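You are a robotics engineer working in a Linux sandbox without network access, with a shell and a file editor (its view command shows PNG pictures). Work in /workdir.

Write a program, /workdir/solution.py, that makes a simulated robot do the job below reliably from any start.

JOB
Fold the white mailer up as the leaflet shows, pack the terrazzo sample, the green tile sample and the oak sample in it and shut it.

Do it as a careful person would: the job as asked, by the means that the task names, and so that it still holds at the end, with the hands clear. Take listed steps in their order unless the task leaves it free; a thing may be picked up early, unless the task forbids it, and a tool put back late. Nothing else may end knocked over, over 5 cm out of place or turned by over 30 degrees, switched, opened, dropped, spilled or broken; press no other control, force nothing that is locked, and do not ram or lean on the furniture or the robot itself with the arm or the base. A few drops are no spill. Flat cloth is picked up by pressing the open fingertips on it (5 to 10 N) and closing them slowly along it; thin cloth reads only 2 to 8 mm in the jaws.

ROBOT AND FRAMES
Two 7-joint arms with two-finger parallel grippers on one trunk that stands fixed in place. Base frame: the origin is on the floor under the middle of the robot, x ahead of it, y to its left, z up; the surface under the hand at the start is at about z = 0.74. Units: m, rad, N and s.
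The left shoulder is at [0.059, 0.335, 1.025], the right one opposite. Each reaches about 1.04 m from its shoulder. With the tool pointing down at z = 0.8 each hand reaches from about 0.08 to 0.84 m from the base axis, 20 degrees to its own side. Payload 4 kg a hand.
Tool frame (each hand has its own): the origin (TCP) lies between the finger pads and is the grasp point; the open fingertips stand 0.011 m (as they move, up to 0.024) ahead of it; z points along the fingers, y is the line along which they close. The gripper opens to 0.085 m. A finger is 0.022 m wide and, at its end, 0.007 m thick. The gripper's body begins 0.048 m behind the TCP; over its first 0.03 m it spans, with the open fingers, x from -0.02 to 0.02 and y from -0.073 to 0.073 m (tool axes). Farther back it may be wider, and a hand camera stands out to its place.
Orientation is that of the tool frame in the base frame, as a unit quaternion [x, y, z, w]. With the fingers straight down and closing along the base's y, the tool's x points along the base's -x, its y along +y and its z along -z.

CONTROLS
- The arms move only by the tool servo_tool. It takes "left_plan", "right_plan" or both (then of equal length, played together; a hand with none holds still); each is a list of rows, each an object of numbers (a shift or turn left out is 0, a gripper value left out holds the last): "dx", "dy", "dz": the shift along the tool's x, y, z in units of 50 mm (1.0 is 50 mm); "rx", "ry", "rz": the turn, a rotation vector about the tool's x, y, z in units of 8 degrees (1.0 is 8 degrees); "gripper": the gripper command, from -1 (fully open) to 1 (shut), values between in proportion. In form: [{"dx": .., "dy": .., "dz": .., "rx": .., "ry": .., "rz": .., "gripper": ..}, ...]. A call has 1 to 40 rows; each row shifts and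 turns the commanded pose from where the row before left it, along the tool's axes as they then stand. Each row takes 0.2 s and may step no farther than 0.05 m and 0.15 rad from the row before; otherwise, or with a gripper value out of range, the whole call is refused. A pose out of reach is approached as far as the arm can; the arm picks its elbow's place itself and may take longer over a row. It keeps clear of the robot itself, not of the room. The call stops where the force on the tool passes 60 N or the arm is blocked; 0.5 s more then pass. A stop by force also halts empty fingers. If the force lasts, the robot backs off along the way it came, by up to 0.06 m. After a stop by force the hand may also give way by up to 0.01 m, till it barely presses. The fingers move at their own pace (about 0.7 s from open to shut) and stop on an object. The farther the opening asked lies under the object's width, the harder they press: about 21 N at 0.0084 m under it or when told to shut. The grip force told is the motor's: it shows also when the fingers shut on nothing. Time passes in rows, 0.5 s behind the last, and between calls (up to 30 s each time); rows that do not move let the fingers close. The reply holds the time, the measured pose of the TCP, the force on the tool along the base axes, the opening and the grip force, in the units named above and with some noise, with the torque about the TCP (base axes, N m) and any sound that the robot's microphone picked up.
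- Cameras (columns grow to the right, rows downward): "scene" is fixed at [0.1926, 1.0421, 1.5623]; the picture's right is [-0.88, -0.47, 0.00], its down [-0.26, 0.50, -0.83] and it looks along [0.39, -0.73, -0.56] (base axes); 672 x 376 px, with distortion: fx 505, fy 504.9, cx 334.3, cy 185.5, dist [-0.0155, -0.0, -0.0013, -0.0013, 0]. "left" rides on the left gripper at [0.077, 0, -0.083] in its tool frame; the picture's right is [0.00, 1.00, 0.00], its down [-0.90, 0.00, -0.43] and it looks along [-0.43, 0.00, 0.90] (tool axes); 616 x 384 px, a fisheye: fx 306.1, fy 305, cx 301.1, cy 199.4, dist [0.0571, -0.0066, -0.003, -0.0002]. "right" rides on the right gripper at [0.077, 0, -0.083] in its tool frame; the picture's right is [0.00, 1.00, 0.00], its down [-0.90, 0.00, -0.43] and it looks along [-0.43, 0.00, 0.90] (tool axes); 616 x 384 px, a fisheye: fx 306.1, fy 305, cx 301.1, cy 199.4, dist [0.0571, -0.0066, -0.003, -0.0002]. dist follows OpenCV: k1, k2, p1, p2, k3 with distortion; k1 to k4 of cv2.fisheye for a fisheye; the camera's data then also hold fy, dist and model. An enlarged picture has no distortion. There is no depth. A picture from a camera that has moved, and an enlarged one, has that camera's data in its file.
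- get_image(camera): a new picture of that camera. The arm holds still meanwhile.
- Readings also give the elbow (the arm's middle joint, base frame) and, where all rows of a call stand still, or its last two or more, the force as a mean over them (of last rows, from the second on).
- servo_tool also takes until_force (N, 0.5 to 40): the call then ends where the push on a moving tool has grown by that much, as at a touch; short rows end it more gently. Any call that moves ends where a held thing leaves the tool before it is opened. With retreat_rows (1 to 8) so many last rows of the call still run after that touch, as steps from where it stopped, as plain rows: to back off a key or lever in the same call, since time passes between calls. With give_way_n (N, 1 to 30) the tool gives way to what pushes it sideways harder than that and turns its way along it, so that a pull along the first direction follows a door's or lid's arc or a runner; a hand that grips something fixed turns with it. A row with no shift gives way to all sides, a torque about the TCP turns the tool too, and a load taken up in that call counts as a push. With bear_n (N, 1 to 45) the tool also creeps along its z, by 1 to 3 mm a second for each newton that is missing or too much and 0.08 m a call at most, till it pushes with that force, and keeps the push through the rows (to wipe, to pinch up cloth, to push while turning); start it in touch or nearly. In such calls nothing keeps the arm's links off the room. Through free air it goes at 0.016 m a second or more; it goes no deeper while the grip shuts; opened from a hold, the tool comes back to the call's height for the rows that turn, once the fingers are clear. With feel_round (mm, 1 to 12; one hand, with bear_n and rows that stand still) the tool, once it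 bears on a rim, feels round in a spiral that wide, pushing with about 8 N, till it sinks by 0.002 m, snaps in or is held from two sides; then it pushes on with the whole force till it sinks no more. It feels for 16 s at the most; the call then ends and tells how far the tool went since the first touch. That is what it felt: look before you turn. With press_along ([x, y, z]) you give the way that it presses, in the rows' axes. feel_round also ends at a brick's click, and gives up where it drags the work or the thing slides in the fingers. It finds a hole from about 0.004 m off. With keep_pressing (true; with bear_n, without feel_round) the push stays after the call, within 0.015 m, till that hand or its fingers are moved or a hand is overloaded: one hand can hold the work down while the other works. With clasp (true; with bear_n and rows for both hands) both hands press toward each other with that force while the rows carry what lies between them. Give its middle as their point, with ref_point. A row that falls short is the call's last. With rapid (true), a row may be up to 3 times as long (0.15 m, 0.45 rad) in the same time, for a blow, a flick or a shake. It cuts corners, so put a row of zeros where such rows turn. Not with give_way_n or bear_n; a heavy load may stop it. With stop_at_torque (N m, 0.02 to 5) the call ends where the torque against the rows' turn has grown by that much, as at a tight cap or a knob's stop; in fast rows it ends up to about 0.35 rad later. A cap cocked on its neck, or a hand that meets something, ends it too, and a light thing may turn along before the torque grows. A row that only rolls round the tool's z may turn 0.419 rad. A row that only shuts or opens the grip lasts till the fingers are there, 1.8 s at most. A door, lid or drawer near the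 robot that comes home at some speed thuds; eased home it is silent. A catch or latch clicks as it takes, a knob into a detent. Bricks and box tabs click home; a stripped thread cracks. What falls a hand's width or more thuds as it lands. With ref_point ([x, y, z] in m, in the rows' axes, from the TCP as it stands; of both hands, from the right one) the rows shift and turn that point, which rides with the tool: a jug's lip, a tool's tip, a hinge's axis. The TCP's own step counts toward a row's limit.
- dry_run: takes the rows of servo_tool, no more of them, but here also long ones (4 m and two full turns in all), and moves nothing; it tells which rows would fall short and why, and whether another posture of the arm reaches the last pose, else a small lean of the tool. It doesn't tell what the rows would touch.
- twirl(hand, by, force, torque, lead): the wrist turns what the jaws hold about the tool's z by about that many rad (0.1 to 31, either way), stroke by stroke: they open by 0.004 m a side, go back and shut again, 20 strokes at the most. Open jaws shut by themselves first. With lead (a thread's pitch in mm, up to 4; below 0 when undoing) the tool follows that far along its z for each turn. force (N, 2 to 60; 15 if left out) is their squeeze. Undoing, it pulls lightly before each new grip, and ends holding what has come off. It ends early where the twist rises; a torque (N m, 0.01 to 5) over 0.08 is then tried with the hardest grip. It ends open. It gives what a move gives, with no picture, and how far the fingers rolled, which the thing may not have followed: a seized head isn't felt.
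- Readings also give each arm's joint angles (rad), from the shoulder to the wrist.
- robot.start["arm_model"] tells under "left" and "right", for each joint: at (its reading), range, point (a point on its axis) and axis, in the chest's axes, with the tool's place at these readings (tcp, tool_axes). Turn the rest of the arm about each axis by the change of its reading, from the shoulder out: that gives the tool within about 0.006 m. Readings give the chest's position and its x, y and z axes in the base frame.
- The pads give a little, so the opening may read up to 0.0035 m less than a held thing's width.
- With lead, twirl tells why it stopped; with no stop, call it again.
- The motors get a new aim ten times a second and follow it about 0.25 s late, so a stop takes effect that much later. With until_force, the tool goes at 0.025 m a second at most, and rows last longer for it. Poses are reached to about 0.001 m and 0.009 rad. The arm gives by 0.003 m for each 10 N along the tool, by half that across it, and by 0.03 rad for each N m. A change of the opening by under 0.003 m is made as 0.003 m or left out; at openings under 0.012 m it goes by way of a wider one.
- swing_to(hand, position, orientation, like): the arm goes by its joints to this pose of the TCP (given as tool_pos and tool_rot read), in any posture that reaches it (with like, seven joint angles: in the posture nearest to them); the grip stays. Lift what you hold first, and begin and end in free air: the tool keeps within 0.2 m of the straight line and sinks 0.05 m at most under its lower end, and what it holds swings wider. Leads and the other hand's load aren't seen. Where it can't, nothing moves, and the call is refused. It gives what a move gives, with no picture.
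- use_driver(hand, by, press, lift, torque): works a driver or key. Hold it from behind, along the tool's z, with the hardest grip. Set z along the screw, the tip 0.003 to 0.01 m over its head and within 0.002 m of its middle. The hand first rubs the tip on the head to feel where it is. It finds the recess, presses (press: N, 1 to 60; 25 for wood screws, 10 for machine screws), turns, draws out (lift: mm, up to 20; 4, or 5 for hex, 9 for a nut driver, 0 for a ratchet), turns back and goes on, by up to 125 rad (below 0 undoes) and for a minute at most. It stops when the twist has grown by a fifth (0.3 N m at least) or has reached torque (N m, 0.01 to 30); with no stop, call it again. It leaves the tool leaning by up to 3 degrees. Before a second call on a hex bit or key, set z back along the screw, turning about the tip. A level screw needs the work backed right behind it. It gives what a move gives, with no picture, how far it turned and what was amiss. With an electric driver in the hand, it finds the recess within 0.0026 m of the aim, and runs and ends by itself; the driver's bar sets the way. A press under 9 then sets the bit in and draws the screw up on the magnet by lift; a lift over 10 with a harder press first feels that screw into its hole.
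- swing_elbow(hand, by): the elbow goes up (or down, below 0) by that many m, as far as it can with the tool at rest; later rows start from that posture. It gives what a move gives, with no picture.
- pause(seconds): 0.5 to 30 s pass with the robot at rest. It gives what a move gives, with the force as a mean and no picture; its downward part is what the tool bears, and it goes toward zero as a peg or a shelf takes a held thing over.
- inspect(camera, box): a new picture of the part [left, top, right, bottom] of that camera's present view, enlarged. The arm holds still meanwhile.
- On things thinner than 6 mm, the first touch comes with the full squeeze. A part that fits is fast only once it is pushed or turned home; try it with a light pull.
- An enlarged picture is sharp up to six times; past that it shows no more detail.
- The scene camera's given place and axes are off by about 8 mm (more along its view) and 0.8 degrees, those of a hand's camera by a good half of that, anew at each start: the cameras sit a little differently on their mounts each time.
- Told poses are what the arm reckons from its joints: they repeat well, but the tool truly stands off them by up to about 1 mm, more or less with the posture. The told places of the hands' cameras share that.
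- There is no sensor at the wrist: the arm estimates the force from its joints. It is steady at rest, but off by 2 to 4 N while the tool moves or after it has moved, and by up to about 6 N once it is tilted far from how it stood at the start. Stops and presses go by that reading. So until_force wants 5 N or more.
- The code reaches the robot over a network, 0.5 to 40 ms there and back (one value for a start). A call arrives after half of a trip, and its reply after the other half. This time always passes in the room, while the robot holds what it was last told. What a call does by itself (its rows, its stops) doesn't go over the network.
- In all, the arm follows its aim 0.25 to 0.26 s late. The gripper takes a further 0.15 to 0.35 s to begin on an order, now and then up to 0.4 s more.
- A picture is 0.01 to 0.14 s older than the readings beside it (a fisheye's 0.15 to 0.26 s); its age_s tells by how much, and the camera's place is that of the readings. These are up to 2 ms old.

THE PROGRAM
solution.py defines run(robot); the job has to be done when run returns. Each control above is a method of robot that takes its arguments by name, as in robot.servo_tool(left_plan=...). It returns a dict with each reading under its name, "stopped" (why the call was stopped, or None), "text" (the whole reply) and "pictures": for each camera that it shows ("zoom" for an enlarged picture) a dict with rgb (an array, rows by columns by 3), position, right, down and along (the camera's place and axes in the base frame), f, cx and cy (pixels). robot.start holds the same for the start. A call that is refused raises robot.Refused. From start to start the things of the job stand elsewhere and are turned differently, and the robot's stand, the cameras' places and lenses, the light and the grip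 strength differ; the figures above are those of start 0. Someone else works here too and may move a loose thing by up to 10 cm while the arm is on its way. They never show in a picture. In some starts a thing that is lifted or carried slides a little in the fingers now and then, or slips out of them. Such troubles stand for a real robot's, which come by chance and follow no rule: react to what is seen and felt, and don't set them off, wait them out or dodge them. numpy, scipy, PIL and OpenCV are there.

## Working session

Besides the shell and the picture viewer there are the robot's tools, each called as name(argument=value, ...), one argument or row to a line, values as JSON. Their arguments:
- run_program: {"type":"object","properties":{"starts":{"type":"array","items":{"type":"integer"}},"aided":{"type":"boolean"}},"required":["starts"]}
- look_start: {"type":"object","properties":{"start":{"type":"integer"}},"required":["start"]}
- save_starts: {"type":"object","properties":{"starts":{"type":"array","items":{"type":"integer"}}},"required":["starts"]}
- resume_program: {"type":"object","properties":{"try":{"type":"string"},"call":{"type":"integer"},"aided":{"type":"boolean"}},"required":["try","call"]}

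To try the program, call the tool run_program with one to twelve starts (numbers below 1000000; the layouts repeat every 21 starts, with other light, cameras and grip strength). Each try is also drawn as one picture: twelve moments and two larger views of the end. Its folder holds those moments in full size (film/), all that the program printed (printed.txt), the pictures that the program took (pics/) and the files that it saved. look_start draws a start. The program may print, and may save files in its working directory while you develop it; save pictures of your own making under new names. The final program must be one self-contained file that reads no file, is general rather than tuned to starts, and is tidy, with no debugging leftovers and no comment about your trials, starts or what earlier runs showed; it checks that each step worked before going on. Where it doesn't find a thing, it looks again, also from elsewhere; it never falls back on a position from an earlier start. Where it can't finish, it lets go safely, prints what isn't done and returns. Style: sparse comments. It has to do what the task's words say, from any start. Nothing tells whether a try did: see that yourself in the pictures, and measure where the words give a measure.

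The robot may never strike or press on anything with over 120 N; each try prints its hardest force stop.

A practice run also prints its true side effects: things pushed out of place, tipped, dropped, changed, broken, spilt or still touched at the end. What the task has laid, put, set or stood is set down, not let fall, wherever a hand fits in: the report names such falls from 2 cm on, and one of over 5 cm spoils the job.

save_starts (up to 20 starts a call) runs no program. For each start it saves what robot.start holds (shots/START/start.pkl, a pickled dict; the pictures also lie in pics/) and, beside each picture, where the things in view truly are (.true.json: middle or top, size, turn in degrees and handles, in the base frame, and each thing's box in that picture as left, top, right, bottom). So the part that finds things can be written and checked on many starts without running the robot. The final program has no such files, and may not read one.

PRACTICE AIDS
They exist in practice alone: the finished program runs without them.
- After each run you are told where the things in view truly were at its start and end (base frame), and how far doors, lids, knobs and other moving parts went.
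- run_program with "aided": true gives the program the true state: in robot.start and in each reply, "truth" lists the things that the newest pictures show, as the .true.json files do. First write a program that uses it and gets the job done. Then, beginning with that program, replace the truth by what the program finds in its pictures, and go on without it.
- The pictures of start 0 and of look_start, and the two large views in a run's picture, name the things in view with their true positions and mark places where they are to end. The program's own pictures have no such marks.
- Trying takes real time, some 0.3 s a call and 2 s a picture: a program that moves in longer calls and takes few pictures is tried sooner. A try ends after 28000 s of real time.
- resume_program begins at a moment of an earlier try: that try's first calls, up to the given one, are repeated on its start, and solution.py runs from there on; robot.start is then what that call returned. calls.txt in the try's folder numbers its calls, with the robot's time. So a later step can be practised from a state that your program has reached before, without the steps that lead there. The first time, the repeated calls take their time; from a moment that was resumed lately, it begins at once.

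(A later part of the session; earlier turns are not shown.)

```bash
cd /workdir && cat src/a_core.py src/b_rig.py
```

```text
"""Folds a roll-end mailer, packs three samples in it and shuts it.

Lengths are in mm, angles in degrees. The mailer's frame has its origin on the table under the middle of the
base, X along the base and Y toward the lid. side = +1 is the right hand and the mailer's +X end.
"""
import re
from contextlib import contextmanager

import cv2
import numpy as np
from scipy import ndimage
from scipy.spatial.transform import Rotation

EX, EY, EZ = np.eye(3)
HAND = {1: 'right', -1: 'left'}


class Trouble(Exception):
    pass


def vec(*v):
    return np.array(v, float)


def unit(v):
    return np.asarray(v, float) / np.linalg.norm(v)


def sin(a):
    return np.sin(np.radians(a))


def cos(a):
    return np.cos(np.radians(a))


def wrap(a, period=360):
    return (a + period / 2) % period - period / 2


def turn(axis, angle):
    return Rotation.from_rotvec(unit(axis) * np.radians(angle)).as_matrix()


def axes(z, x):
    z = unit(z)
    x = unit(np.asarray(x, float) - z * np.dot(x, z))
    return np.column_stack([x, np.cross(z, x), z])


def reach(opening):
    """How far the fingertips stand ahead of the TCP."""
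    return 24 + 57.2 * (np.sqrt(1 - ((opening / 2 - 5.5) / 57.2) ** 2) - 0.9954)


class Pose:
    """A pose of the TCP with the opening of the fingers."""

    def __init__(self, p, R, opening):
        self.p, self.R, self.opening = np.asarray(p, float), R, opening

    def shifted(self, *d):
        return Pose(self.p + vec(*d), self.R, self.opening)

    def backed(self, distance):
        return self.shifted(*(-distance * self.R[:, 2]))

    def opened(self, opening):
        return Pose(self.p, self.R, opening)

    def mirrored(self, side):
        if side > 0:
            return self
        return Pose(self.p * (-1, 1, 1), np.diag([-1, 1, 1]) @ self.R @ np.diag([1, -1, 1]), self.opening)

    def tip(self):
        return self.p + self.R[:, 2] * reach(self.opening)


def tip_at(point, R, opening=0, finger=0):
    """The pose that puts the middle of the fingertips (or the inner edge of finger +-1) at a point."""
    return Pose(np.asarray(point, float) - R @ vec(0, finger * opening / 2, reach(opening)), R, opening)


class Place:
    """A frame that lies on the table."""

    def __init__(self, x, y, yaw, z):
        self.x, self.y, self.yaw, self.z = x, y, wrap(yaw), z
        self.o, self.R = vec(x, y, z), turn(EZ, yaw)

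    def world(self, points):
        return np.asarray(points, float) @ self.R.T + self.o

    def local(self, points):
        return (np.asarray(points, float) - self.o) @ self.R

    def moved(self, x, y):
        return Place(*self.world((x, y, 0))[:2], self.yaw, self.z)

    def toward(self, other, shares):
        change = vec(other.x - self.x, other.y - self.y, wrap(other.yaw - self.yaw))
        return Place(*(vec(self.x, self.y, self.yaw) + shares * change), self.z)

    def distance(self, other):
        return np.linalg.norm(self.o - other.o)

    def __call__(self, pose):
        return Pose(self.world(pose.p), self.R @ pose.R, pose.opening)


# ---------------------------------------------------------------- the blank

CARD = 3.0
WALL_Y, SIDE_X, WALL_H = 51.6, 93.3, 68.7


def both_sides(half):
    return half + [(-x, y) for x, y in half[::-1]]


def make_panels():
    """name: (parent, a point of the crease, the way from the crease into the panel, outline), all laid flat."""
    ear = [(90, 53.7), (133.5, 54), (137.5, 58), (137.5, 102), (112, 116.5), (90, 118)]
    wing = [(82, 123), (91, 124), (100, 127), (112, 134), (123, 143), (133, 154), (141.5, 165), (141.5, 192.5),
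            (82, 213)]
    tuck = [(77.5, 220.1), (77.5, 260.5), (75.8, 269), (71, 276), (64, 280.8), (55.5, 282.5)]
    panels = {
        'base': (None, None, None, both_sides([(93.3, -51.6), (93.3, 51.6)])),
        'front': ('base', (0, -51.6), (0, -1), both_sides([(90, -120.3), (90, -51.6)])),
        'back': ('base', (0, 51.6), (0, 1), both_sides([(90, 51.6), (90, 120.3)])),
        'lid': ('back', (0, 120.3), (0, 1), both_sides([(82, 120.3), (82, 220.1)])),
        'tuck': ('lid', (0, 220.1), (0, 1), both_sides(tuck)),
    }
    for s in (1, -1):
        for name, parent, x, outline in (
                ('front ear', 'front', 90, [(x, -y) for x, y in ear]),
                ('back ear', 'back', 90, ear),
                ('wing', 'lid', 82, wing),
                ('outer', 'base', 93.3, [(93.3, -52), (162.3, -52), (162.3, 52), (93.3, 52)]),
                ('top', ('outer', s), 162.3, [(162.3, -48.3), (169.1, -48), (169.1, 48), (162.3, 48.3)]),
                ('inner', ('top', s), 169.1, [(169.1, -48), (236.5, -45), (236.5, 45), (169.1, 48)])):
            panels[name, s] = (parent, (s * x, 0), (s, 0), [(s * u, v) for u, v in outline])
    return panels


PANELS = make_panels()


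def lineage(name):
    return [name] + lineage(PANELS[name][0]) if name else []


def fold(angles):
    """The rotation and shift that take each flat panel to its folded place."""
    frames = {'base': (np.eye(3), np.zeros(3))}
    for name, (parent, crease, way, _) in PANELS.items():
        if parent:
            R, t = frames[parent]
            angle = angles.get(name, 0)
            if angle:
                Q, c = turn((way[1], -way[0], 0), angle), vec(*crease, CARD / 2)
                R, t = R @ Q, t + R @ (c - Q @ c)
            frames[name] = R, t
    return frames


def on_panel(name, angles, x, y, z=0.0):
    """Where a point of the flat blank goes; z = 0 is the outer face."""
    R, t = fold(angles)[name]
    return R @ vec(x, y, z) + t


def riding(pose, name, angles):
    """Where a pose that is fixed to a panel of the flat blank goes."""
    R, t = fold(angles)[name]
    return Pose(R @ pose.p + t, R @ pose.R, pose.opening)


def sweep(start, end, step):
    return np.linspace(start, end, max(2, int(np.ceil(abs(end - start) / step)) + 1))

# ---------------------------------------------------------------- the robot

POSTURE = (-12, 28, -50, 81, 18, 88, 150)


def split(R, side):
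    """Lean (a rotation vector) and camera bearing of a tool, the bearing within the wrist's range."""
    axis = np.cross(-EZ, R[:, 2])
    lean = axis * np.arctan2(np.linalg.norm(axis), -R[2, 2]) / max(np.linalg.norm(axis), 1e-9)
    x = Rotation.from_rotvec(-lean).apply(R[:, 0])
    return np.r_[lean, np.radians((np.degrees(np.arctan2(side * x[1], -x[0])) + 50) % 360 - 50)]


def join(parts, side):
    return Rotation.from_rotvec(parts[:3]).as_matrix() @ axes(-EZ, (-np.cos(parts[3]), side * np.sin(parts[3]), 0))


class Rig:
    """Keeps the commanded poses, since the robot's rows are steps from them."""

    def __init__(self, robot):
        self.robot, self.state = robot, robot.start
        self.aim = {side: self.pose(side) for side in HAND}
        self.clicks = 0

    def call(self, name, **arguments):
        reply = getattr(self.robot, name)(**arguments)
        self.clicks += len(re.findall(r'heard:.*click', reply['text']))
        if 'left_tool_pos' in reply:
            self.state = reply
        return reply

    def read(self, side, name):
        return np.array(self.state[f'{HAND[side]}_{name}'], float)

    def pose(self, side):
        return Pose(1000 * self.read(side, 'tool_pos'), Rotation.from_quat(self.read(side, 'tool_rot')).as_matrix(),
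                    1000 * float(self.read(side, 'opening')))

    def force(self, side):
        return self.read(side, 'wrist_force')

    def settle(self, side):
        """Takes the measured pose as the commanded one. Only for a hand that touches nothing."""
        self.aim[side] = self.pose(side).opened(self.aim[side].opening)

    def steps(self, side, path, pace):
        poses, last = [], self.aim[side]
        for goal in path:
            a, b = split(last.R, side), split(goal.R, side)
            swing = np.degrees(np.linalg.norm(b[:3] - a[:3]))
            size = max(np.linalg.norm(goal.p - last.p) / pace, swing / 7)
            n = max(1, int(np.ceil(max(size, np.degrees(abs(b[3] - a[3])) / 8))))
            while True:
                part = [Pose(last.p + (goal.p - last.p) * t, join(a + (b - a) * t, side), goal.opening)
                        for t in np.arange(1, n + 1) / n]
                turns = [Rotation.from_matrix(u.R.T @ v.R).magnitude() for u, v in zip([last] + part, part)]
                if max(turns) < 0.147:
                    break
                n += 1
            poses += part
            last = goal
        return poses

    def rows(self, side, poses):
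        rows = []
        for goal in poses:
            last, self.aim[side] = self.aim[side], goal
            step = np.r_[last.R.T @ (goal.p - last.p) / 50,
                         Rotation.from_matrix(last.R.T @ goal.R).as_rotvec(degrees=True) / 8,
                         np.clip(1 - goal.opening / 42.5, -1, 1)]
            rows.append(dict(zip(('dx', 'dy', 'dz', 'rx', 'ry', 'rz', 'gripper'), map(float, step))))
        return rows

    def move(self, paths, pace=35, carrying=False, **options):
        """Takes each hand through its poses at pace mm a row."""
        poses = {side: self.steps(side, path, pace) for side, path in paths.items()}
        while any(poses.values()):
            n = max(map(len, poses.values()))
            poses = {side: path + [(path or [self.aim[side]])[-1]] * (n - len(path)) for side, path in poses.items()}
            plans = {HAND[side] + '_plan': self.rows(side, path[:40]) for side, path in poses.items()}
            reply = self.call('servo_tool', **plans, **options)
            if not reply['stopped'] and 'out of reach' not in reply['text']:
                poses = {side: path[40:] for side, path in poses.items()}
                continue
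            wanted = dict(self.aim)
            for side in HAND if reply['stopped'] else poses:
                self.settle(side)
            # Card that slides off half open fingers also counts as a lost load.
            if carrying or 'left the tool' not in str(reply['stopped']):
                raise Trouble(f"a move was cut short ({reply['stopped'] or 'out of reach'})")
            row = min(int(re.findall(r'row (\d+)', reply['stopped'] + ' row 40')[0]), 40, n)
            poses = {side: self.steps(side, poses[side][row - 1:] if side in poses else [wanted[side]], 45)
                     for side in HAND}

    def go(self, side, *path, **options):
        self.move({side: path}, **options)

    def swing(self, side, pose):
        """Goes to a pose in the posture that leaves the wrist its whole range."""
        self.call('swing_to', hand=HAND[side], position=list(pose.p / 1000), like=list(np.radians(POSTURE)),
                  orientation=list(Rotation.from_matrix(pose.R).as_quat()))
        self.settle(side)

    def pause(self, seconds):
        self.call('pause', seconds=seconds)

    def picture(self, camera):
        return self.call('get_image', camera=camera)['pictures'][camera]
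```

```bash
cd /workdir && cat src/c_eyes.py
```

```text
# ---------------------------------------------------------------- seeing

TABLE_Z = 740.0
SAMPLES = {'terrazzo': (100, 52, 16), 'green tile': (105, 50, 16), 'oak': (110, 52, 16)}
BLOOM = .55  # pixels by which bright card seems to swell
RIDGE = 1.2
CELL = 4.0
GRID = np.stack(np.meshgrid(np.arange(240, 1060, CELL), np.arange(-680, 680, CELL), indexing='ij'), -1)


def raster(polygons, corner=GRID[0, 0], shape=GRID.shape[:2]):
    mask = np.zeros(shape, np.uint8)
    for polygon in polygons:
        cells = (np.asarray(polygon)[:, :2] - corner) / CELL
        cv2.fillPoly(mask, [np.round(16 * cells[:, ::-1]).astype(np.int32)], 1, shift=4)
    return mask


def lifted(outline, z=0.0):
    outline = np.asarray(outline, float)
    return np.concatenate([outline, np.full(outline.shape[:-1] + (1,), z)], -1)


def oblong(length, width, z=0.0):
    return lifted(both_sides([(length / 2, -width / 2), (length / 2, width / 2)]), z)


BLANK = [lifted(panel[3]) for panel in PANELS.values()]


class View:
    """A picture of a hand's camera. mount corrects the camera's told place and axes."""

    def __init__(self, picture, side, mount):
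        self.side, self.mount = side, mount
        self.rgb = picture['rgb'].astype(np.float32)
        self.origin = 1000 * np.array(picture['position'])
        self.R = np.column_stack([picture[name] for name in ('right', 'down', 'along')])
        self.centre, self.focal = vec(picture['cx'], picture['cy']), vec(picture['f'], picture['fy'])
        self.lens = np.r_[np.array(picture['dist'])[::-1], 1]
        bright = cv2.blur(self.rgb.max(2), (3, 3))
        bright /= np.median(bright[:240])
        dim = cv2.connectedComponents(cv2.morphologyEx(np.uint8(bright < .36), cv2.MORPH_OPEN, np.ones((7, 7))))[1]
        black = cv2.morphologyEx(np.uint8(bright < .17), cv2.MORPH_OPEN, np.ones((7, 7)))
        grippers = black | (np.isin(dim, dim[-1]) & (dim > 0))
        self.clear = np.float32(cv2.dilate(grippers, np.ones((23, 23))) == 0)

    def balance(self, white):
        """level is high on card, lit or shaded, and low on the brown of the table and of cut edges."""
        self.white = white
        self.level = np.float32(2.5 * self.rgb[..., 2] / white[2] - 1.5 * self.rgb[..., 0] / white[0])

    def eye(self):
        return self.origin + self.R @ self.mount[:3]

    def project(self, points, mount=None):
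        mount = self.mount if mount is None else mount
        local = ((points - self.origin) @ self.R - mount[:3]) @ Rotation.from_rotvec(mount[3:], degrees=True).as_matrix()
        radius = np.maximum(np.hypot(local[..., 0], local[..., 1]), 1e-9)
        angle = np.minimum(np.arctan2(radius, local[..., 2]), 1.4)
        return self.centre + self.focal * local[..., :2] * (angle * np.polyval(self.lens, angle ** 2) / radius)[..., None]

    @staticmethod
    def read(image, pixels):
        return cv2.remap(image, np.float32(pixels), None, cv2.INTER_LINEAR, borderMode=cv2.BORDER_CONSTANT)

    def covered(self, polygons):
        mask = np.zeros(self.rgb.shape[:2], np.uint8)
        for polygon in polygons:
            outline = np.linspace(polygon, np.roll(polygon, -1, 0), 4, endpoint=False, axis=1).reshape(-1, 3)
            cv2.fillPoly(mask, [np.round(self.project(outline)).astype(np.int32)], 1)
        return np.float32(cv2.dilate(mask, np.ones((3, 3))))

    def from_above(self, height):
        """The colours of a level plane on GRID, and where they are seen."""
        pixels = self.project(lifted(GRID, TABLE_Z + height))
        return self.read(self.rgb, pixels), self.read(self.clear, pixels) > .99


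def search(evidence, polygons, yaws, rim):
    """Finds the place where the evidence is high in the polygons and low round them."""
    size = int(max(np.linalg.norm(polygon, axis=1).max() for polygon in polygons) / CELL) + rim + 2
    padded = np.pad(np.float32(evidence), size)
    best = -np.inf, None
    for yaw in yaws:
        inside = raster([polygon @ turn(EZ, yaw).T for polygon in polygons], -size * CELL, (2 * size + 1,) * 2)
        around = cv2.dilate(inside, np.ones((2 * rim + 1,) * 2)) - inside
        score = cv2.matchTemplate(padded, np.float32(inside / inside.sum() - around / around.sum()) / 2, cv2.TM_CCORR)
        cell = np.unravel_index(score.argmax(), score.shape)
        if score[cell] > best[0]:
            best = score[cell], Place(*GRID[cell], yaw, TABLE_Z)
    return best


def blend(maps):
    return sum(value * seen for value, seen in maps) / np.maximum(sum(seen * 1. for _, seen in maps), 1)


def make_edges():
    """Points along the outlines of both faces: panel, point, way out of it, normal, crease (the base for a cut)."""
    rows = []
    flat = [np.float32(panel[3]) for panel in PANELS.values()]
    for index, outline in enumerate(flat):
        for a, b in zip(outline, np.roll(outline, -1, 0)):
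            out = unit((b[1] - a[1], a[0] - b[0]))
            out *= np.sign(out @ (a - outline.mean(0)))
            count = int(np.linalg.norm(b - a) / 6)
            for t in (np.arange(count) + .5) / max(count, 1):
                p = a + t * (b - a)
                notch_or_tab = abs(p[0]) < 14 and p[1] < -120 or abs(p[1]) < 14 and abs(p[0]) > 236
                beyond = tuple(map(float, p + .6 * out))
                crease = max([max(index, other) for other, shape in enumerate(flat)
                              if cv2.pointPolygonTest(shape, beyond, False) >= 0], default=0)
                if not notch_or_tab:
                    rows += [(index, (*p, z), (*out, 0), (0, 0, face), crease) for z, face in ((0, -1), (CARD, 1))]
    return [np.array(column) for column in zip(*rows)]


EDGE_PANEL, EDGE_POINT, EDGE_OUT, EDGE_NORMAL, EDGE_CREASE = make_edges()


class Shape:
    """The mailer at a place, with its creases at some angles."""

    def __init__(self, place, angles):
        self.place, self.angles = place, angles
        frames = fold(angles).values()
        self.R = np.array([place.R @ R for R, _ in frames])
        self.t = np.array([place.world(t) for _, t in frames])
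        self.ridge = np.clip(-EDGE_NORMAL[:, 2] * vec(*[angles.get(name, 0) for name in PANELS])[EDGE_CREASE], 0, 90)
        self.points = self.turned(EDGE_POINT + RIDGE * sin(self.ridge)[:, None] * EDGE_OUT) + self.t[EDGE_PANEL]

    def turned(self, vectors):
        return np.einsum('nij,nj->ni', self.R[EDGE_PANEL], vectors)

    def latched(self, side):
        return self.angles.get(('top', side), 0) > 80

    def hidden(self):
        inside = ['tuck', ('wing', 1), ('wing', -1)] if self.angles.get('lid', 0) > 80 else []
        return inside + [(ear, side) for side in HAND if self.latched(side) for ear in ('front ear', 'back ear')]

    def polygons(self):
        return [(panel + (0, 0, CARD / 2)) @ R.T + t for panel, R, t in zip(BLANK, self.R, self.t)]

    def depth(self, eye, targets, own):
        """How far behind each target its ray meets another panel than its own."""
        nearest = np.full(len(targets), np.inf)
        for index, (panel, R, t) in enumerate(zip(BLANK, self.R, self.t)):
            start, ray = (eye - t) @ R, (targets - eye) @ R
            share = (CARD / 2 - start[2]) / (ray[:, 2] + 1e-9)
            offset = (start + share[:, None] * ray)[:, None] - panel
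            side = np.roll(panel, -1, 0) - panel
            area = side[:, 0] * offset[..., 1] - side[:, 1] * offset[..., 0]
            inside = ((area >= 0).all(1) | (area <= 0).all(1)) & (share > 0) & (own != index)
            nearest = np.minimum(nearest, np.where(inside, share, np.inf))
        return (nearest - 1) * np.linalg.norm(targets - eye, axis=1)

    def edges(self, view, unknown=()):
        """The outline points where the level drops in a view: their numbers, pixels, and the way of the drop."""
        eye, normal, out = view.eye(), self.turned(EDGE_NORMAL), self.turned(EDGE_OUT)
        sight = eye - self.points
        sight /= np.linalg.norm(sight, axis=1, keepdims=True)
        face, cut = (normal * sight).sum(1) > .2, (EDGE_CREASE == 0) & ((out * sight).sum(1) > .4)
        lit = (self.ridge > 50) & (normal[:, 2] > .8)
        pixels = view.project(self.points)
        known = np.array([not set(lineage(name)) & {*unknown, *self.hidden()} for name in PANELS])[EDGE_PANEL]
        which = np.flatnonzero((face | cut) & known & (view.read(view.clear, pixels[None])[0] > .99))
        points, pixels, out, normal, own = (column[which] for column in (self.points, pixels, out, normal, EDGE_PANEL))
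        face, cut = face[which, None], cut[which, None]
        along = view.project(points + np.cross(normal, out)) - pixels
        step = along[:, ::-1] * (1, -1) / np.linalg.norm(along, axis=1, keepdims=True)
        step *= np.sign((step * (view.project(points + np.where(cut, -normal, out)) - pixels)).sum(1, keepdims=True))
        card_beside = self.depth(eye, points + np.where(face, 5 * out, 2 * normal), own) < 1e6
        free = ((self.depth(eye, points - np.where(cut, .5, 3) * out, own) > 0)
                & np.where(face[:, 0], cut[:, 0] | lit[which] | ~card_beside, card_beside))
        return which[free], pixels[free], step[free]

    def support(self, views, unknown=()):
        """By how much the pictures speak for this shape rather than against it."""
        drops = [steps_across(view, pixels, step, 1.5)[1].max(1)
                 for view in views for _, pixels, step in [self.edges(view, unknown)] if len(pixels)]
        return sum((np.clip(drop / .25, 0, 1) - .45).sum() for drop in drops)

    def bent(self, angles):
        return Shape(self.place, {**self.angles, **angles})


def steps_across(view, pixels, step, window):
    """How much darker it gets at each offset along step; the offsets are half a pixel apart."""
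    offsets = np.arange(-window - 1.5, window + 1.6, .5)
    line = pixels[:, None] + (offsets[:, None] + BLOOM) * step[:, None]
    along = step[:, None, ::-1] * (1, -1)
    level = sum(view.read(view.level, line + k * along) for k in (-1.5, -.5, .5, 1.5)) / 4
    return offsets[3:-3], (level[:, :-6] + level[:, 1:-5] + level[:, 2:-4] - level[:, 4:-2] - level[:, 5:-1] - level[:, 6:]) / 3


def fit(views, shape, spreads, windows, calibrate=False, unknown=()):
    """Moves the mailer's outline onto the edges in the pictures. spreads tells how unsure each angle is."""
    names = list(spreads)
    mounts = {view.side: view.mount for view in views} if calibrate else {}
    x = np.r_[shape.place.x, shape.place.y, shape.place.yaw, [shape.angles.get(name, 0) for name in names]]
    count = len(x)
    prior = np.r_[x, np.zeros(6 * len(mounts))]
    spread = np.r_[15, 15, 5, [spreads[name] for name in names], [5, 5, 5, .6, .6, .6] * len(mounts)]
    x = np.concatenate([x, *mounts.values()])

    def shape_of(x):
        return Shape(Place(*x[:3], shape.place.z), {**shape.angles, **dict(zip(names, x[3:]))})

    for window in windows:
        now = shape_of(x)
        nudged = [shape_of(x + .1 * e).points for e in np.eye(len(x))[:count]]
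        slopes, misses, weights = [], [], []
        for view in views:
            which, pixels, step = now.edges(view, unknown)
            if not len(which):
                continue
            offsets, drop = steps_across(view, pixels, step, window)
            peak = np.clip((drop * np.exp(-.5 * (offsets / window) ** 2)).argmax(1), 1, len(offsets) - 2)
            a, b, c = (drop[np.arange(len(peak)), peak + k] for k in (-1, 0, 1))
            misses.append(offsets[peak] + np.clip(.25 * (c - a) / np.maximum(2 * b - a - c, 1e-6), -.5, .5))
            weights.append(np.clip(b / .25, 0, 1) ** 2)
            moved = [view.project(points[which]) for points in nudged]
            for side in mounts:
                moved += [view.project(now.points[which], view.mount + .1 * e * (side == view.side)) for e in np.eye(6)]
            slopes.append(((np.array(moved) - pixels) * step).sum(2).T / .1)
        if not slopes:
            return shape, 0
        slopes, misses, weights = map(np.concatenate, (slopes, misses, weights))
        change = np.zeros(len(x))
        for scale in np.geomspace(window, max(window / 6, .5), 5):
            w = weights / (1 + ((misses - slopes @ change) / scale) ** 2) / (3 * scale) ** 2
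            normal = slopes.T @ (slopes * w[:, None]) + np.diag(spread ** -2.)
            change = np.linalg.solve(normal, slopes.T @ (w * misses) + (prior - x) / spread ** 2)
        x = x + change
        for mount, value in zip(mounts.values(), x[count:].reshape(-1, 6)):
            mount[:] = value
    return shape_of(x), np.mean(weights * (abs(misses) < 1.2))


def locate(views, shape, unknown):
    """Searches a wide area for a mailer of this shape."""
    moves = np.stack(np.meshgrid(*[np.arange(-130, 131, 10)] * 2, 0), -1).reshape(-1, 1, 3)
    probes = []
    for view in views:
        which = shape.edges(view, unknown)[0]
        which = which[shape.depth(view.eye(), (shape.points + 12 * shape.turned(EDGE_OUT))[which], EDGE_PANEL[which]) > 1e6][::3]
        rims = [shape.place.local((shape.points + k * shape.turned(EDGE_OUT))[which]) for k in (-8, 8)]
        probes += [(view, cv2.blur(view.level, (5, 5)), rims)] * (len(which) > 0)
    best = 0, shape.place
    for yaw in shape.place.yaw + np.arange(-48, 49, 4):
        place, score = Place(shape.place.x, shape.place.y, yaw, TABLE_Z), np.zeros(len(moves))
        for view, level, rims in probes:
            inner, outer = (view.project(place.world(points) + moves) for points in rims)
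            score += (np.clip(view.read(level, inner) - view.read(level, outer), -.3, .3) * view.read(view.clear, outer)).sum(1)
        if score.max() > best[0]:
            best = score.max(), Place(*(place.o + moves[score.argmax(), 0])[:2], yaw, TABLE_Z)
    return Shape(best[1], shape.angles)


def follow(views, shape, ranges):
    """Finds the mailer again. ranges holds the least and the greatest angle of the creases that may have changed."""
    expected, unknown = shape.angles, set(ranges)
    shape, _ = fit(views, shape, {}, (14, 14, 10, 6, 4, 3), unknown=unknown)
    for _ in range(2):
        for name, (low, high) in ranges.items():
            unknown.discard(name)
            shape = max((shape.bent({name: angle}) for angle in sweep(low, high, 2.5)),
                        key=lambda other: other.support(views, unknown) - min(abs(other.angles[name] - expected[name]) / 10, 3))
        spreads = {name: 4 if abs(angle) > 8 else 1 for name, angle in shape.angles.items()}
        for side in filter(shape.latched, HAND):
            spreads = {name: spread for name, spread in spreads.items() if name[1] != side or name[0] == 'wing'}
            spreads.update(front=1, back=1)
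        shape, match = fit(views, shape, spreads, (6, 4, 2))
    return shape, match


def table_edge(views):
    """Where the brown of the table begins, or None."""
    rise = []
    for view in views:
        rgb, seen = view.from_above(0)
        colour = np.log((rgb + 1) / view.white)
        seen &= (colour[..., 2] < -.25) & (abs(GRID[..., 1]) < 480)
        brown = colour[..., 0] - colour[..., 2]
        rise.append([np.median((brown[i:i + 5].mean(0) - brown[i - 5:i].mean(0))[columns]) if columns.sum() > 20 else 0
                     for i in range(5, 80) for columns in [seen[i - 5:i + 5].all(0)]])
    rise = np.max(rise, 0)
    return GRID[5 + rise.argmax(), 0, 0] - CELL / 2 if rise.max() > .06 else None


def likeness(name, colour):
    """From -1 to 1: how much colours, as logarithms of their share of white, are those of a sample."""
    red, green, blue = np.moveaxis(colour, -1, 0)
    return np.clip({'terrazzo': (green + .25) * 10,
                    'green tile': (green - red - .05) * 14,
                    'oak': np.minimum((1.5 * red - blue - .2) * 10, (red + .6) * 8)}[name], -1, 1)


class Eyes:
    def __init__(self, rig):
        self.rig = rig
        self.mounts = {side: np.zeros(6) for side in HAND}
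        self.white = {}

    def views(self, sides=HAND):
        self.rig.pause(.5)
        views = [View(self.rig.picture(HAND[side]), side, self.mounts[side]) for side in sides]
        for view in views:
            if view.side not in self.white:
                rgb, seen = view.from_above(CARD)
                near = rgb[seen & (abs(GRID[..., 0] - 620) < 230) & (abs(GRID[..., 1]) < 380)]
                self.white[view.side] = np.median(near[near[:, 2] >= np.percentile(near[:, 2], 88)], 0)
            view.balance(self.white[view.side])
        return views

    @staticmethod
    def blank(views, calibrate=False):
        evidence = blend([(np.clip((rgb[..., 2] / view.white[2] - .8) * 10, -1, 1), seen)
                          for view in views for rgb, seen in [view.from_above(CARD)]])
        score, place = search(evidence, BLANK, range(0, 360, 3), 5)
        if score > .6:
            shape, match = fit(views, Shape(place, {}), {}, (12, 8, 4, 3, 2), calibrate)
            return shape if match > .3 else None

    @staticmethod
    def sample(name, views, mailer=None, height=16):
        """The place of a sample whose top is at that height, or None. What the mailer covers is left out."""
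        maps = []
        for view in views:
            pixels = view.project(lifted(GRID, TABLE_Z + height))
            value = likeness(name, np.log((view.read(view.rgb, pixels) + 1) / view.white))
            if mailer:
                value[view.read(view.covered(mailer.polygons()), pixels) > .5] = -1
            maps.append((value, view.read(view.clear, pixels) > .99))
        outline, evidence = [oblong(*SAMPLES[name][:2])], blend(maps)
        _, place = search(evidence, outline, range(0, 180, 9), 3)
        score, place = search(evidence, outline, place.yaw + np.arange(-6, 7, 1.5), 3)
        print('   sample', name, round(float(score), 2), place.x, place.y, place.yaw)  #dev
        return place if score > .62 else None
```

```bash
cd /workdir && cat src/d_plan.py src/e_moves.py src/f_steps.py
```

```text
# ---------------------------------------------------------------- making room

MIDDLE = 40  # the blank turns in the least room about this Y
WORK_ROOM = [oblong(620, 230), oblong(320, 420) + (0, 80, 0)]
UPRIGHT_REACH = 700


def side_of(point):
    return 1 if point[1] < 0 else -1


def from_shoulder(points, side):
    return np.asarray(points)[..., :2] - vec(59, -335 * side)


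def rim(name, place):
    corners = place.world(oblong(*SAMPLES[name][:2]))
    return np.concatenate([np.linspace(a, b, 8, endpoint=False) for a, b in zip(corners, np.roll(corners, -1, 0))])


class Room:
    """Tells how far points are from some polygons."""

    def __init__(self, polygons):
        self.field = CELL * ndimage.distance_transform_edt(raster(polygons) == 0)

    def __call__(self, points):
        cells = np.round((points[..., :2] - GRID[0, 0]) / CELL).astype(int)
        return self.field[tuple(np.moveaxis(np.clip(cells, 0, np.array(self.field.shape) - 1), -1, 0))]


def plan_slide(start, goal, samples):
    """Strokes for the blank's middle, the room they take and the samples in their way."""
    here = Room([start.world(panel) for panel in BLANK])
    start, goal = start.moved(0, MIDDLE), goal.moved(0, MIDDLE)
    angle = wrap(goal.yaw - start.yaw)
    stops = [start, goal]
    if abs(angle) > 62:
        stops[1:] = [Place(goal.x, goal.y, start.yaw + a, goal.z) for a in sweep(0, angle, 60)]
        if start.distance(goal) < 25:
            del stops[1]
    plans = []
    for lags in ((1, 1, 1), (1, 4, 4), (4, 1, 4), (1, 1, 4), (4, 1, 1)):
        strokes = [[a.toward(b, t ** vec(*lags)) for t in np.linspace(0, 1, 17)] for a, b in zip(stops, stops[1:])]
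        swept = [place.moved(0, -MIDDLE).world(panel) for stroke in strokes for place in stroke for panel in BLANK]
        room = Room(swept)
        plans.append((strokes, swept, [name for name, place in samples.items() for points in [rim(name, place)]
                                       if (room(points) < np.minimum(here(points) - 5, 12)).any()]))
    return min(plans, key=lambda plan: len(plan[2]))


def lies_well(name, samples, mailer):
    """Whether a sample is out of the way and can be picked up."""
    place = samples[name]
    points = rim(name, place)
    return (Room([mailer.world(part) for part in WORK_ROOM])(points).min() > 0
            and all(Room([rim(other, at)])(points).min() > 26 for other, at in samples.items() if other != name)
            and np.linalg.norm(from_shoulder(place.o, side_of(place.o))) < UPRIGHT_REACH)


def drag_options(name, samples, mailer, obstacles, swept, edge):
    """Costs and places of straight drags to where a sample lies well, or at least out of swept."""
    place, side = samples[name], side_of(samples[name].o)
    points = rim(name, place)
    others = [rim(other, at) for other, at in samples.items() if other != name]
    goals = GRID[::3, ::3].reshape(-1, 2)
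    goals = goals[(goals[:, 0] > edge + 75) & (goals[:, 0] < max(edge + 340, place.x))
                  & (side * goals[:, 1] < 0) & (abs(goals[:, 1]) < max(440, abs(place.y)))]
    shifts = lifted(goals - place.o[:2])
    there = points + shifts[:, None]

    def lack(polygons, margin):
        return np.maximum(margin - Room(polygons)(there).min(1), 0)

    unfit = (lack([mailer.world(part) for part in WORK_ROOM], 18) + lack(others, 45)
             + np.maximum(np.linalg.norm(from_shoulder(goals, side), axis=1) - UPRIGHT_REACH + 20, 0))
    if swept:
        unfit = lack(swept, 28) + lack(others, 20) + 3 * (unfit > 0)
    room = Room(obstacles + others)
    way = points + shifts[:, None, None] * np.linspace(0, 1, 16)[:, None, None]
    rub = np.maximum(np.minimum(room(points), 10) - room(way), 0).mean(2).sum(1)
    costs = 100 + np.linalg.norm(shifts, axis=1) + 60 * (rub + unfit)
    options = []
    for _ in range(8):
        best = costs.argmin()
        options.append((costs[best], Place(*goals[best], place.yaw, place.z)))
        costs[np.linalg.norm(goals - goals[best], axis=1) < 60] = np.inf
    return options


def plan_drag(names, samples, *surroundings):
    """The next drag toward getting the named samples placed; it may move another one out of their way."""
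    plans = []
    for name in samples:
        for cost, goal in drag_options(name, samples, *surroundings):
            rest = [drag_options(other, {**samples, name: goal}, *surroundings)[0][0] for other in names if other != name]
            plans.append((1.05 * cost + sum(rest), name, goal))
    return min(plans, key=lambda plan: plan[0])[1:]

# ---------------------------------------------------------------- moves on the mailer

UPRIGHT = axes(-EZ, -EY)
HOME = tip_at((200, -40, 210), UPRIGHT, 85)
GIVE, SPLAY = 0.58, 0.14  # mm per N of push: the arm gives along it, and would slide away from its shoulder


def lowest(pose):
    return min((pose.p + pose.R @ vec(x, y, reach(pose.opening)))[2]
               for x in (-11, 11) for y in (-pose.opening / 2 - 5, pose.opening / 2 + 5))


def resting(x, y, R, opening, height=CARD):
    """The pose in which the fingertips just touch a level face."""
    pose = tip_at((x, y, height), R, opening)
    return pose.shifted(0, 0, height - lowest(pose))


def pressing(pose, side, force):
    """The aim (base frame) that makes a resting hand push straight down."""
    outward = unit((pose.p - vec(59, -side * 335, 0)) * (1, 1, 0))
    return pose.shifted(*(-force * (GIVE * EZ + SPLAY * outward)))


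def hooked(edge, outward, R, opening, finger, depth):
    """The pose in which a finger's inner face lies behind a panel's edge and overlaps it by depth."""
    steep = finger * R[:, 1] @ outward > 0
    return tip_at(edge + depth * (R[:, 2] if steep else -outward), R, opening, finger)


ON_FLAP = resting(200, 0, axes((-.2, 0, -1), -EY), 0)
ON_BASE = resting(25, -8, axes((-.05, .05, -1), -EY), 0)
ON_WALL = resting(87.5, -15, axes((-.3, 0, -1), -EY), 0, 72.3)
BACKSTOP = tip_at((40, 64, 45), axes((0, -sin(20), -cos(20)), EY))


class Hands:
    """The folding moves. M is the mailer's place and angles are those of its creases, as last seen."""

    def __init__(self, robot):
        self.rig = Rig(robot)
        self.M, self.angles = None, dict.fromkeys(list(PANELS)[1:], 0)

    def go(self, side, *poses, **options):
        """Poses are given for the right hand, in the mailer's frame."""
        self.rig.go(side, *[self.M(pose.mirrored(side)) for pose in poses], **options)

    def both(self, *poses, **options):
        self.rig.move({side: [self.M(pose.mirrored(side)) for pose in poses] for side in HAND}, **options)

    def press(self, side, pose, force, above=130):
        self.go(side, pose.shifted(0, 0, above), pose.shifted(0, 0, min(above, 5)))
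        self.rig.go(side, pressing(self.M(pose.mirrored(side)), side, force), pace=5)

    def release(self, side, pose, above=130):
        self.go(side, pose.shifted(0, 0, 4), pace=6)
        self.go(side, pose.shifted(0, 0, above), HOME)

    @contextmanager
    def holding(self, side, pose, force, above=130):
        self.press(side, pose, force, above)
        yield
        self.release(side, pose, above)

    @contextmanager
    def backing(self):
        """The left hand stands behind the box."""
        way = [HOME, BACKSTOP.shifted(170, 30, 110), BACKSTOP.shifted(30, 30, 40), BACKSTOP.shifted(0, 12, 0)]
        self.go(-1, *way)
        self.go(-1, BACKSTOP, pace=4)
        yield
        self.go(-1, *way[::-1])

    def raise_front(self):
        R = axes((-.3, sin(25), -cos(25)), -EX)

        def at(a, out=0):
            outward = vec(0, -cos(a), sin(a))
            return hooked(on_panel('front', {'front': a}, 55, -120.3) + out * outward, outward, R, 40, -1, 12)

        with self.holding(-1, resting(20, 30, axes((-.2, 0, -1), EY), 0), 30):
            self.go(1, at(0, 8).shifted(0, 0, 100), at(0, 8))
            self.go(1, *[at(a, -4) for a in sweep(0, 30, 10)], pace=5)
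            self.go(1, *[at(a) for a in sweep(40, 152, 7)], pace=8)
            self.note('front')  #dev
            self.rig.pause(8)
            self.go(1, *[at(a) for a in sweep(145, 75, 10)], at(72).shifted(0, 0, 70), HOME, pace=20)

    @staticmethod
    def behind_wing(a, out=0):
        R, outward = axes((-.25, -.15, -1), EX), vec(0, cos(a), sin(a))
        edge = on_panel('back', {'back': a}, np.interp(a, [105, 135], [103, 94]), 210) + out * outward
        return hooked(edge, outward, R, 85, np.sign(R[1, 1]), np.interp(a, [40, 105, 145], [25, 16, 56]))

    def raise_back(self):
        n = unit((20.5, 59.5, 0))
        R = axes(-EZ * cos(6) - n * sin(6), np.cross(n, EZ))

        def at(a, out):
            edge = on_panel('back', {'back': a}, *(vec(105, 205.1, 0) + out * n)[:2])
            return tip_at(edge, R, 85, np.sign(R[:, 1] @ n))

        on_base = resting(20, -23, axes((0, .2, -1), -EY), 0)
        self.press(-1, on_base, 35)
        self.go(1, at(0, 7).shifted(-60, -60, 70), at(0, 7).shifted(0, 0, 25), at(0, 7).shifted(0, 0, 6))
        self.go(1, at(0, 7), at(0, -3), pace=3)
        self.go(1, *[at(a, np.interp(a, [36, 65], [-3, -2])) for a in sweep(3, 108, 3)], pace=10)
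        self.note('108')  #dev
        self.rig.pause(3)
        self.go(1, *[at(a, -2) for a in sweep(100, 40, 10)], at(36, 25))
        # The holding hand stays just over the card, or the lid's weight would tip the blank over.
        self.go(-1, on_base.shifted(0, 0, 3), pace=5)
        self.press(-1, ON_FLAP, 40, 3)
        at = self.behind_wing
        self.go(1, at(35, 14))
        self.go(1, *[at(a) for a in sweep(35, 150, 5)], pace=15)
        self.note('back')  #dev
        self.rig.pause(8)
        self.go(1, *[at(a) for a in sweep(145, 65, 8)], at(62).shifted(0, -100, 0), HOME, pace=25)
        self.release(-1, ON_FLAP)

    def fold_ears(self, side, ends):
        """The push is low, or it would tip the wall inward and jam the ear on the base."""
        R = axes((-sin(52), 0, -cos(52)), -EY)
        with self.holding(-side, ON_FLAP, 40):
            for end in ends:
                start, *way = (tip_at((x, end * y, 11.5), R) for x, y in (
                    (128, 90), (128, 66), (124, 48), (112, 33), (97, 24), (80, 21), (66, 22.5)))
                self.go(side, start.shifted(55, 0, 45), start.shifted(10, 0, 8), start)
                self.go(side, *way, pace=6)
                self.note('ear')  #dev
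                self.rig.pause(8)
                self.go(side, way[-2], way[-3].shifted(10, 0, 0), way[-3].shifted(70, 0, 45), pace=12)
            self.go(side, HOME)

    def curl_side(self, side):
        """Bends the inner wall up by friction on its edge, so that a finger fits under it."""
        def at(a, out):
            lean = np.interp(a, [15, 60], [4, 25])
            R = axes((-sin(lean), 0, -cos(lean)), -EY)
            return tip_at((169.1 + (67.4 + out) * cos(a), -25, (67.4 + out) * sin(a) - .7), R, 60, np.sign(R[0, 1]))

        self.go(side, at(0, 9).shifted(0, 0, 60), at(0, 9).shifted(0, 0, 6))
        self.go(side, at(0, 9), at(0, -5), pace=3)
        self.note('preload')  #dev
        self.go(side, *[at(a, np.interp(a, [20, 50], [-5, -4])) for a in [2, 4, 7, *sweep(11, 68, 4)]], pace=10)
        self.note('curled')  #dev
        self.rig.pause(2)
        self.go(side, *[at(a, -3) for a in sweep(62, 34, 7)], at(30, 25), at(30, 25).shifted(0, 0, 80))

    def raise_side(self, side):
        R = axes((-sin(42), 0, -cos(42)), -EY)
        outer, top, inner = (self.angles[part, side] for part in ('outer', 'top', 'inner'))

        def at(a, out=0):
            angles = {('outer', 1): a, ('top', 1): top, ('inner', 1): inner}
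            outward = vec(cos(a + top + inner), 0, sin(a + top + inner))
            edge = on_panel(('inner', 1), angles, 236.5 + out, -20)
            return hooked(edge, outward, R, 48, np.sign(R[0, 1]), np.interp(a - outer, [0, 20], [16, 24]))

        self.go(side, at(outer, 25).shifted(0, 0, 50), at(outer, 25).shifted(0, 0, -9), at(outer, 3))
        self.note('hook')  #dev
        self.go(side, *[at(a, -2) for a in sweep(outer, 30, 4)], pace=10)
        self.note('30')  #dev
        self.go(side, *[at(a) for a in sweep(34, 96, 4)], pace=10)
        self.note('side')  #dev
        self.rig.pause(3)
        self.go(side, *[at(a) for a in sweep(90, 35, 10)], at(28, 45), at(28, 45).shifted(20, 0, 60), HOME)

    def straighten_walls(self):
        before = tip_at((30, -90, 50), axes((0, .3, -1), -EY))
        self.go(1, before.shifted(0, 0, 60), before)
        self.go(1, before.shifted(0, 28, 0), pace=5)
        self.go(1, before, before.shifted(0, 0, 100))
        at = self.behind_wing
        self.go(1, at(60, 30).shifted(-100, 0, 60), at(60, 30), at(60))
        self.go(1, *[at(a) for a in sweep(65, 98, 5)], pace=15)
        self.go(1, *[at(a) for a in sweep(95, 75, 5)], at(72, 40), HOME, pace=20)

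    def roll_side(self, side):
        R = axes((0, sin(24), -cos(24)), -EY)

        def at(x, z, opening=60):
            return tip_at((x, 18, z), R, opening, -np.sign(R[0, 1]))

        def astride(z, opening, x=90):
            return tip_at((x, 18, z), R, opening)

        self.go(side, at(235, 190), at(235, 64))
        self.go(side, at(200, 59), at(160, 82), at(125, 102), at(100, 112), at(75, 112), at(55, 99), at(46, 82), pace=12)
        self.go(side, at(44, 66, 55), at(47, 52, 52), at(52, 40, 46), pace=6)
        self.go(side, *[astride(np.interp(w, [12, 43], [26, 39]), w, 96 - w / 2) for w in sweep(43, 12.5, 3.2)], pace=3)
        # The palm pushes the tab into its slot, while the fingers keep the two walls together.
        clicks = self.rig.clicks
        for opening in (0, 12.5, 0, 12.5, 0):
            self.go(side, astride(17, self.rig.aim[side].opening), *[astride(17, opening)] * 6, pace=4)
            for force in (22,) if opening else (36, 44, 50):
                if self.rig.clicks == clicks:
                    self.rig.go(side, pressing(self.M(astride(12, opening).mirrored(side)), side, force), pace=3)
                    self.note('F%d' % force)  #dev
            if self.rig.clicks > clicks:
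                break
        self.rig.pause(3)
        self.go(side, astride(14, 0), *[astride(14, 40)] * 4, pace=5)
        self.go(side, astride(150, 40).shifted(0, -30, 0), HOME)
        return self.rig.clicks > clicks

    def bend_by_tuck(self, point, R, lid, tuck, dwell):
        """Takes the tuck flap from its side, turns it and the lid to these angles and lets them spring back."""
        def at(angles, opening):
            return riding(tip_at((*point, CARD / 2), R, opening), 'tuck', {**self.angles, 'lid': angles[0], 'tuck': angles[1]})

        start, end = vec(self.angles['lid'], self.angles['tuck']), vec(lid, tuck)
        rest = np.where(abs(end - start) > 12, .62 * (end - 12 * np.sign(end)), start)
        self.go(1, at(start, 60).backed(70), at(start, 60))
        self.go(1, *[at(start, 0)] * 5)
        self.go(1, *[at(angles, 0) for angles in np.linspace(start, end, 20)], pace=10)
        self.note('bent')  #dev
        self.rig.pause(dwell)
        self.go(1, *[at(angles, 0) for angles in np.linspace(end, rest, 10)], pace=10)
        self.go(1, *[at(rest, 30)] * 4, at(rest, 30).backed(70), HOME)

    def lay_lid_back(self):
        with self.holding(-1, ON_WALL, 15):
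            self.bend_by_tuck((52, 250), axes((-cos(20), -sin(20), 0), EY), -45, 0, 4)

    def crease_tuck(self):
        self.bend_by_tuck((56, 258), axes(-EX, -EY), self.angles['lid'], 92, 8)

    def on_wing(self, lid, wing, opening):
        pose = tip_at((117, 183, CARD / 2), axes((-sin(8), -cos(8), 0), -EX), opening)
        return riding(pose, ('wing', 1), {'back': self.angles['back'], 'lid': lid, ('wing', 1): wing})

    def fold_wings(self):
        """Folds both wings in and carries the lid forward by them, till the side walls hold them."""
        at, lid = self.on_wing, self.angles['lid']
        self.both(at(lid, 0, 40).shifted(75, 0, 15), at(lid, 0, 40).shifted(40, 0, 5), at(lid, 0, 40))
        self.both(*[at(lid, 0, 0)] * 5)
        self.note('pinched')  #dev
        self.both(*[at(np.interp(a, [0, 94], [lid, 0]), a, 0) for a in sweep(0, 94, 6)], pace=10)
        self.note('wings')  #dev
        self.both(*[at(a, np.interp(a, [20, 40], [94, 91]), 0) for a in sweep(0, 46, 3)], pace=10)
        self.note('lowered')  #dev
        self.rig.pause(8)
        self.both(*[at(a, 91, 0) for a in sweep(46, 38, 3)], *[at(38, 90, 16)] * 4)
        self.both(at(38, 90, 16).backed(40), pace=10)
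        self.both(at(38, 90, 16).backed(40).shifted(60, 0, 50), HOME)

    def on_corner(self, lid, tuck, clear):
        """One finger lies on the tuck flap, the other is clear of the lid by that many degrees."""
        angles = {'back': 90, 'lid': lid, 'tuck': tuck}
        p = on_panel('tuck', angles, 15, 260)
        q = min((on_panel('lid', angles, 15, y) for y in range(130, 220)), key=lambda q: abs(np.linalg.norm(q - p) - 46))
        R = turn(EX, clear) @ axes(np.cross(q - p, EX), -EX)
        return tip_at(p, R, 46, -np.sign(R[1, 1]))

    def shut(self):
        at = self.on_corner
        lid, tuck = self.angles['back'] + self.angles['lid'] - 90, self.angles['tuck']
        self.go(1, at(lid, tuck, 12).backed(70), at(lid, tuck, 12).backed(10))
        self.go(1, *[at(lid + (46 - lid) * t, tuck + (118 - tuck) * t, 12 - 12 * t ** 3) for t in np.linspace(0, 1, 16)], pace=4)
        self.note('squeezed')  #dev
        self.go(1, *[at(a, 118, 0) for a in sweep(46, 61, 3)], pace=4)
        self.note('entered')  #dev
        last = at(61, 118, 0)
        finger = np.sign(last.R[1, 1])
        u = np.linalg.norm((last.tip() + finger * 23 * last.R[:, 1] - vec(0, WALL_Y, 70.2))[1:])

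        def on_lid(a, lean, opening):
            R = axes((0, sin(lean), -cos(lean)), -EX)
            return tip_at(on_panel('lid', {'back': 90, 'lid': a}, 15, 120.3 + u), R, opening, finger)

        lean = np.degrees(np.arcsin(last.R[1, 2]))
        self.go(1, *[on_lid(61, lean * (1 - t), 46 + 24 * t) for t in np.linspace(0, 1, 8)], pace=4)
        self.go(1, *[on_lid(a, 0, 70) for a in sweep(61, 94, 3)], pace=4)
        self.note('pressed')  #dev
        self.rig.pause(10)
        self.go(1, on_lid(90, 0, 70).shifted(0, 0, 30), pace=5)
        self.go(1, HOME)
```

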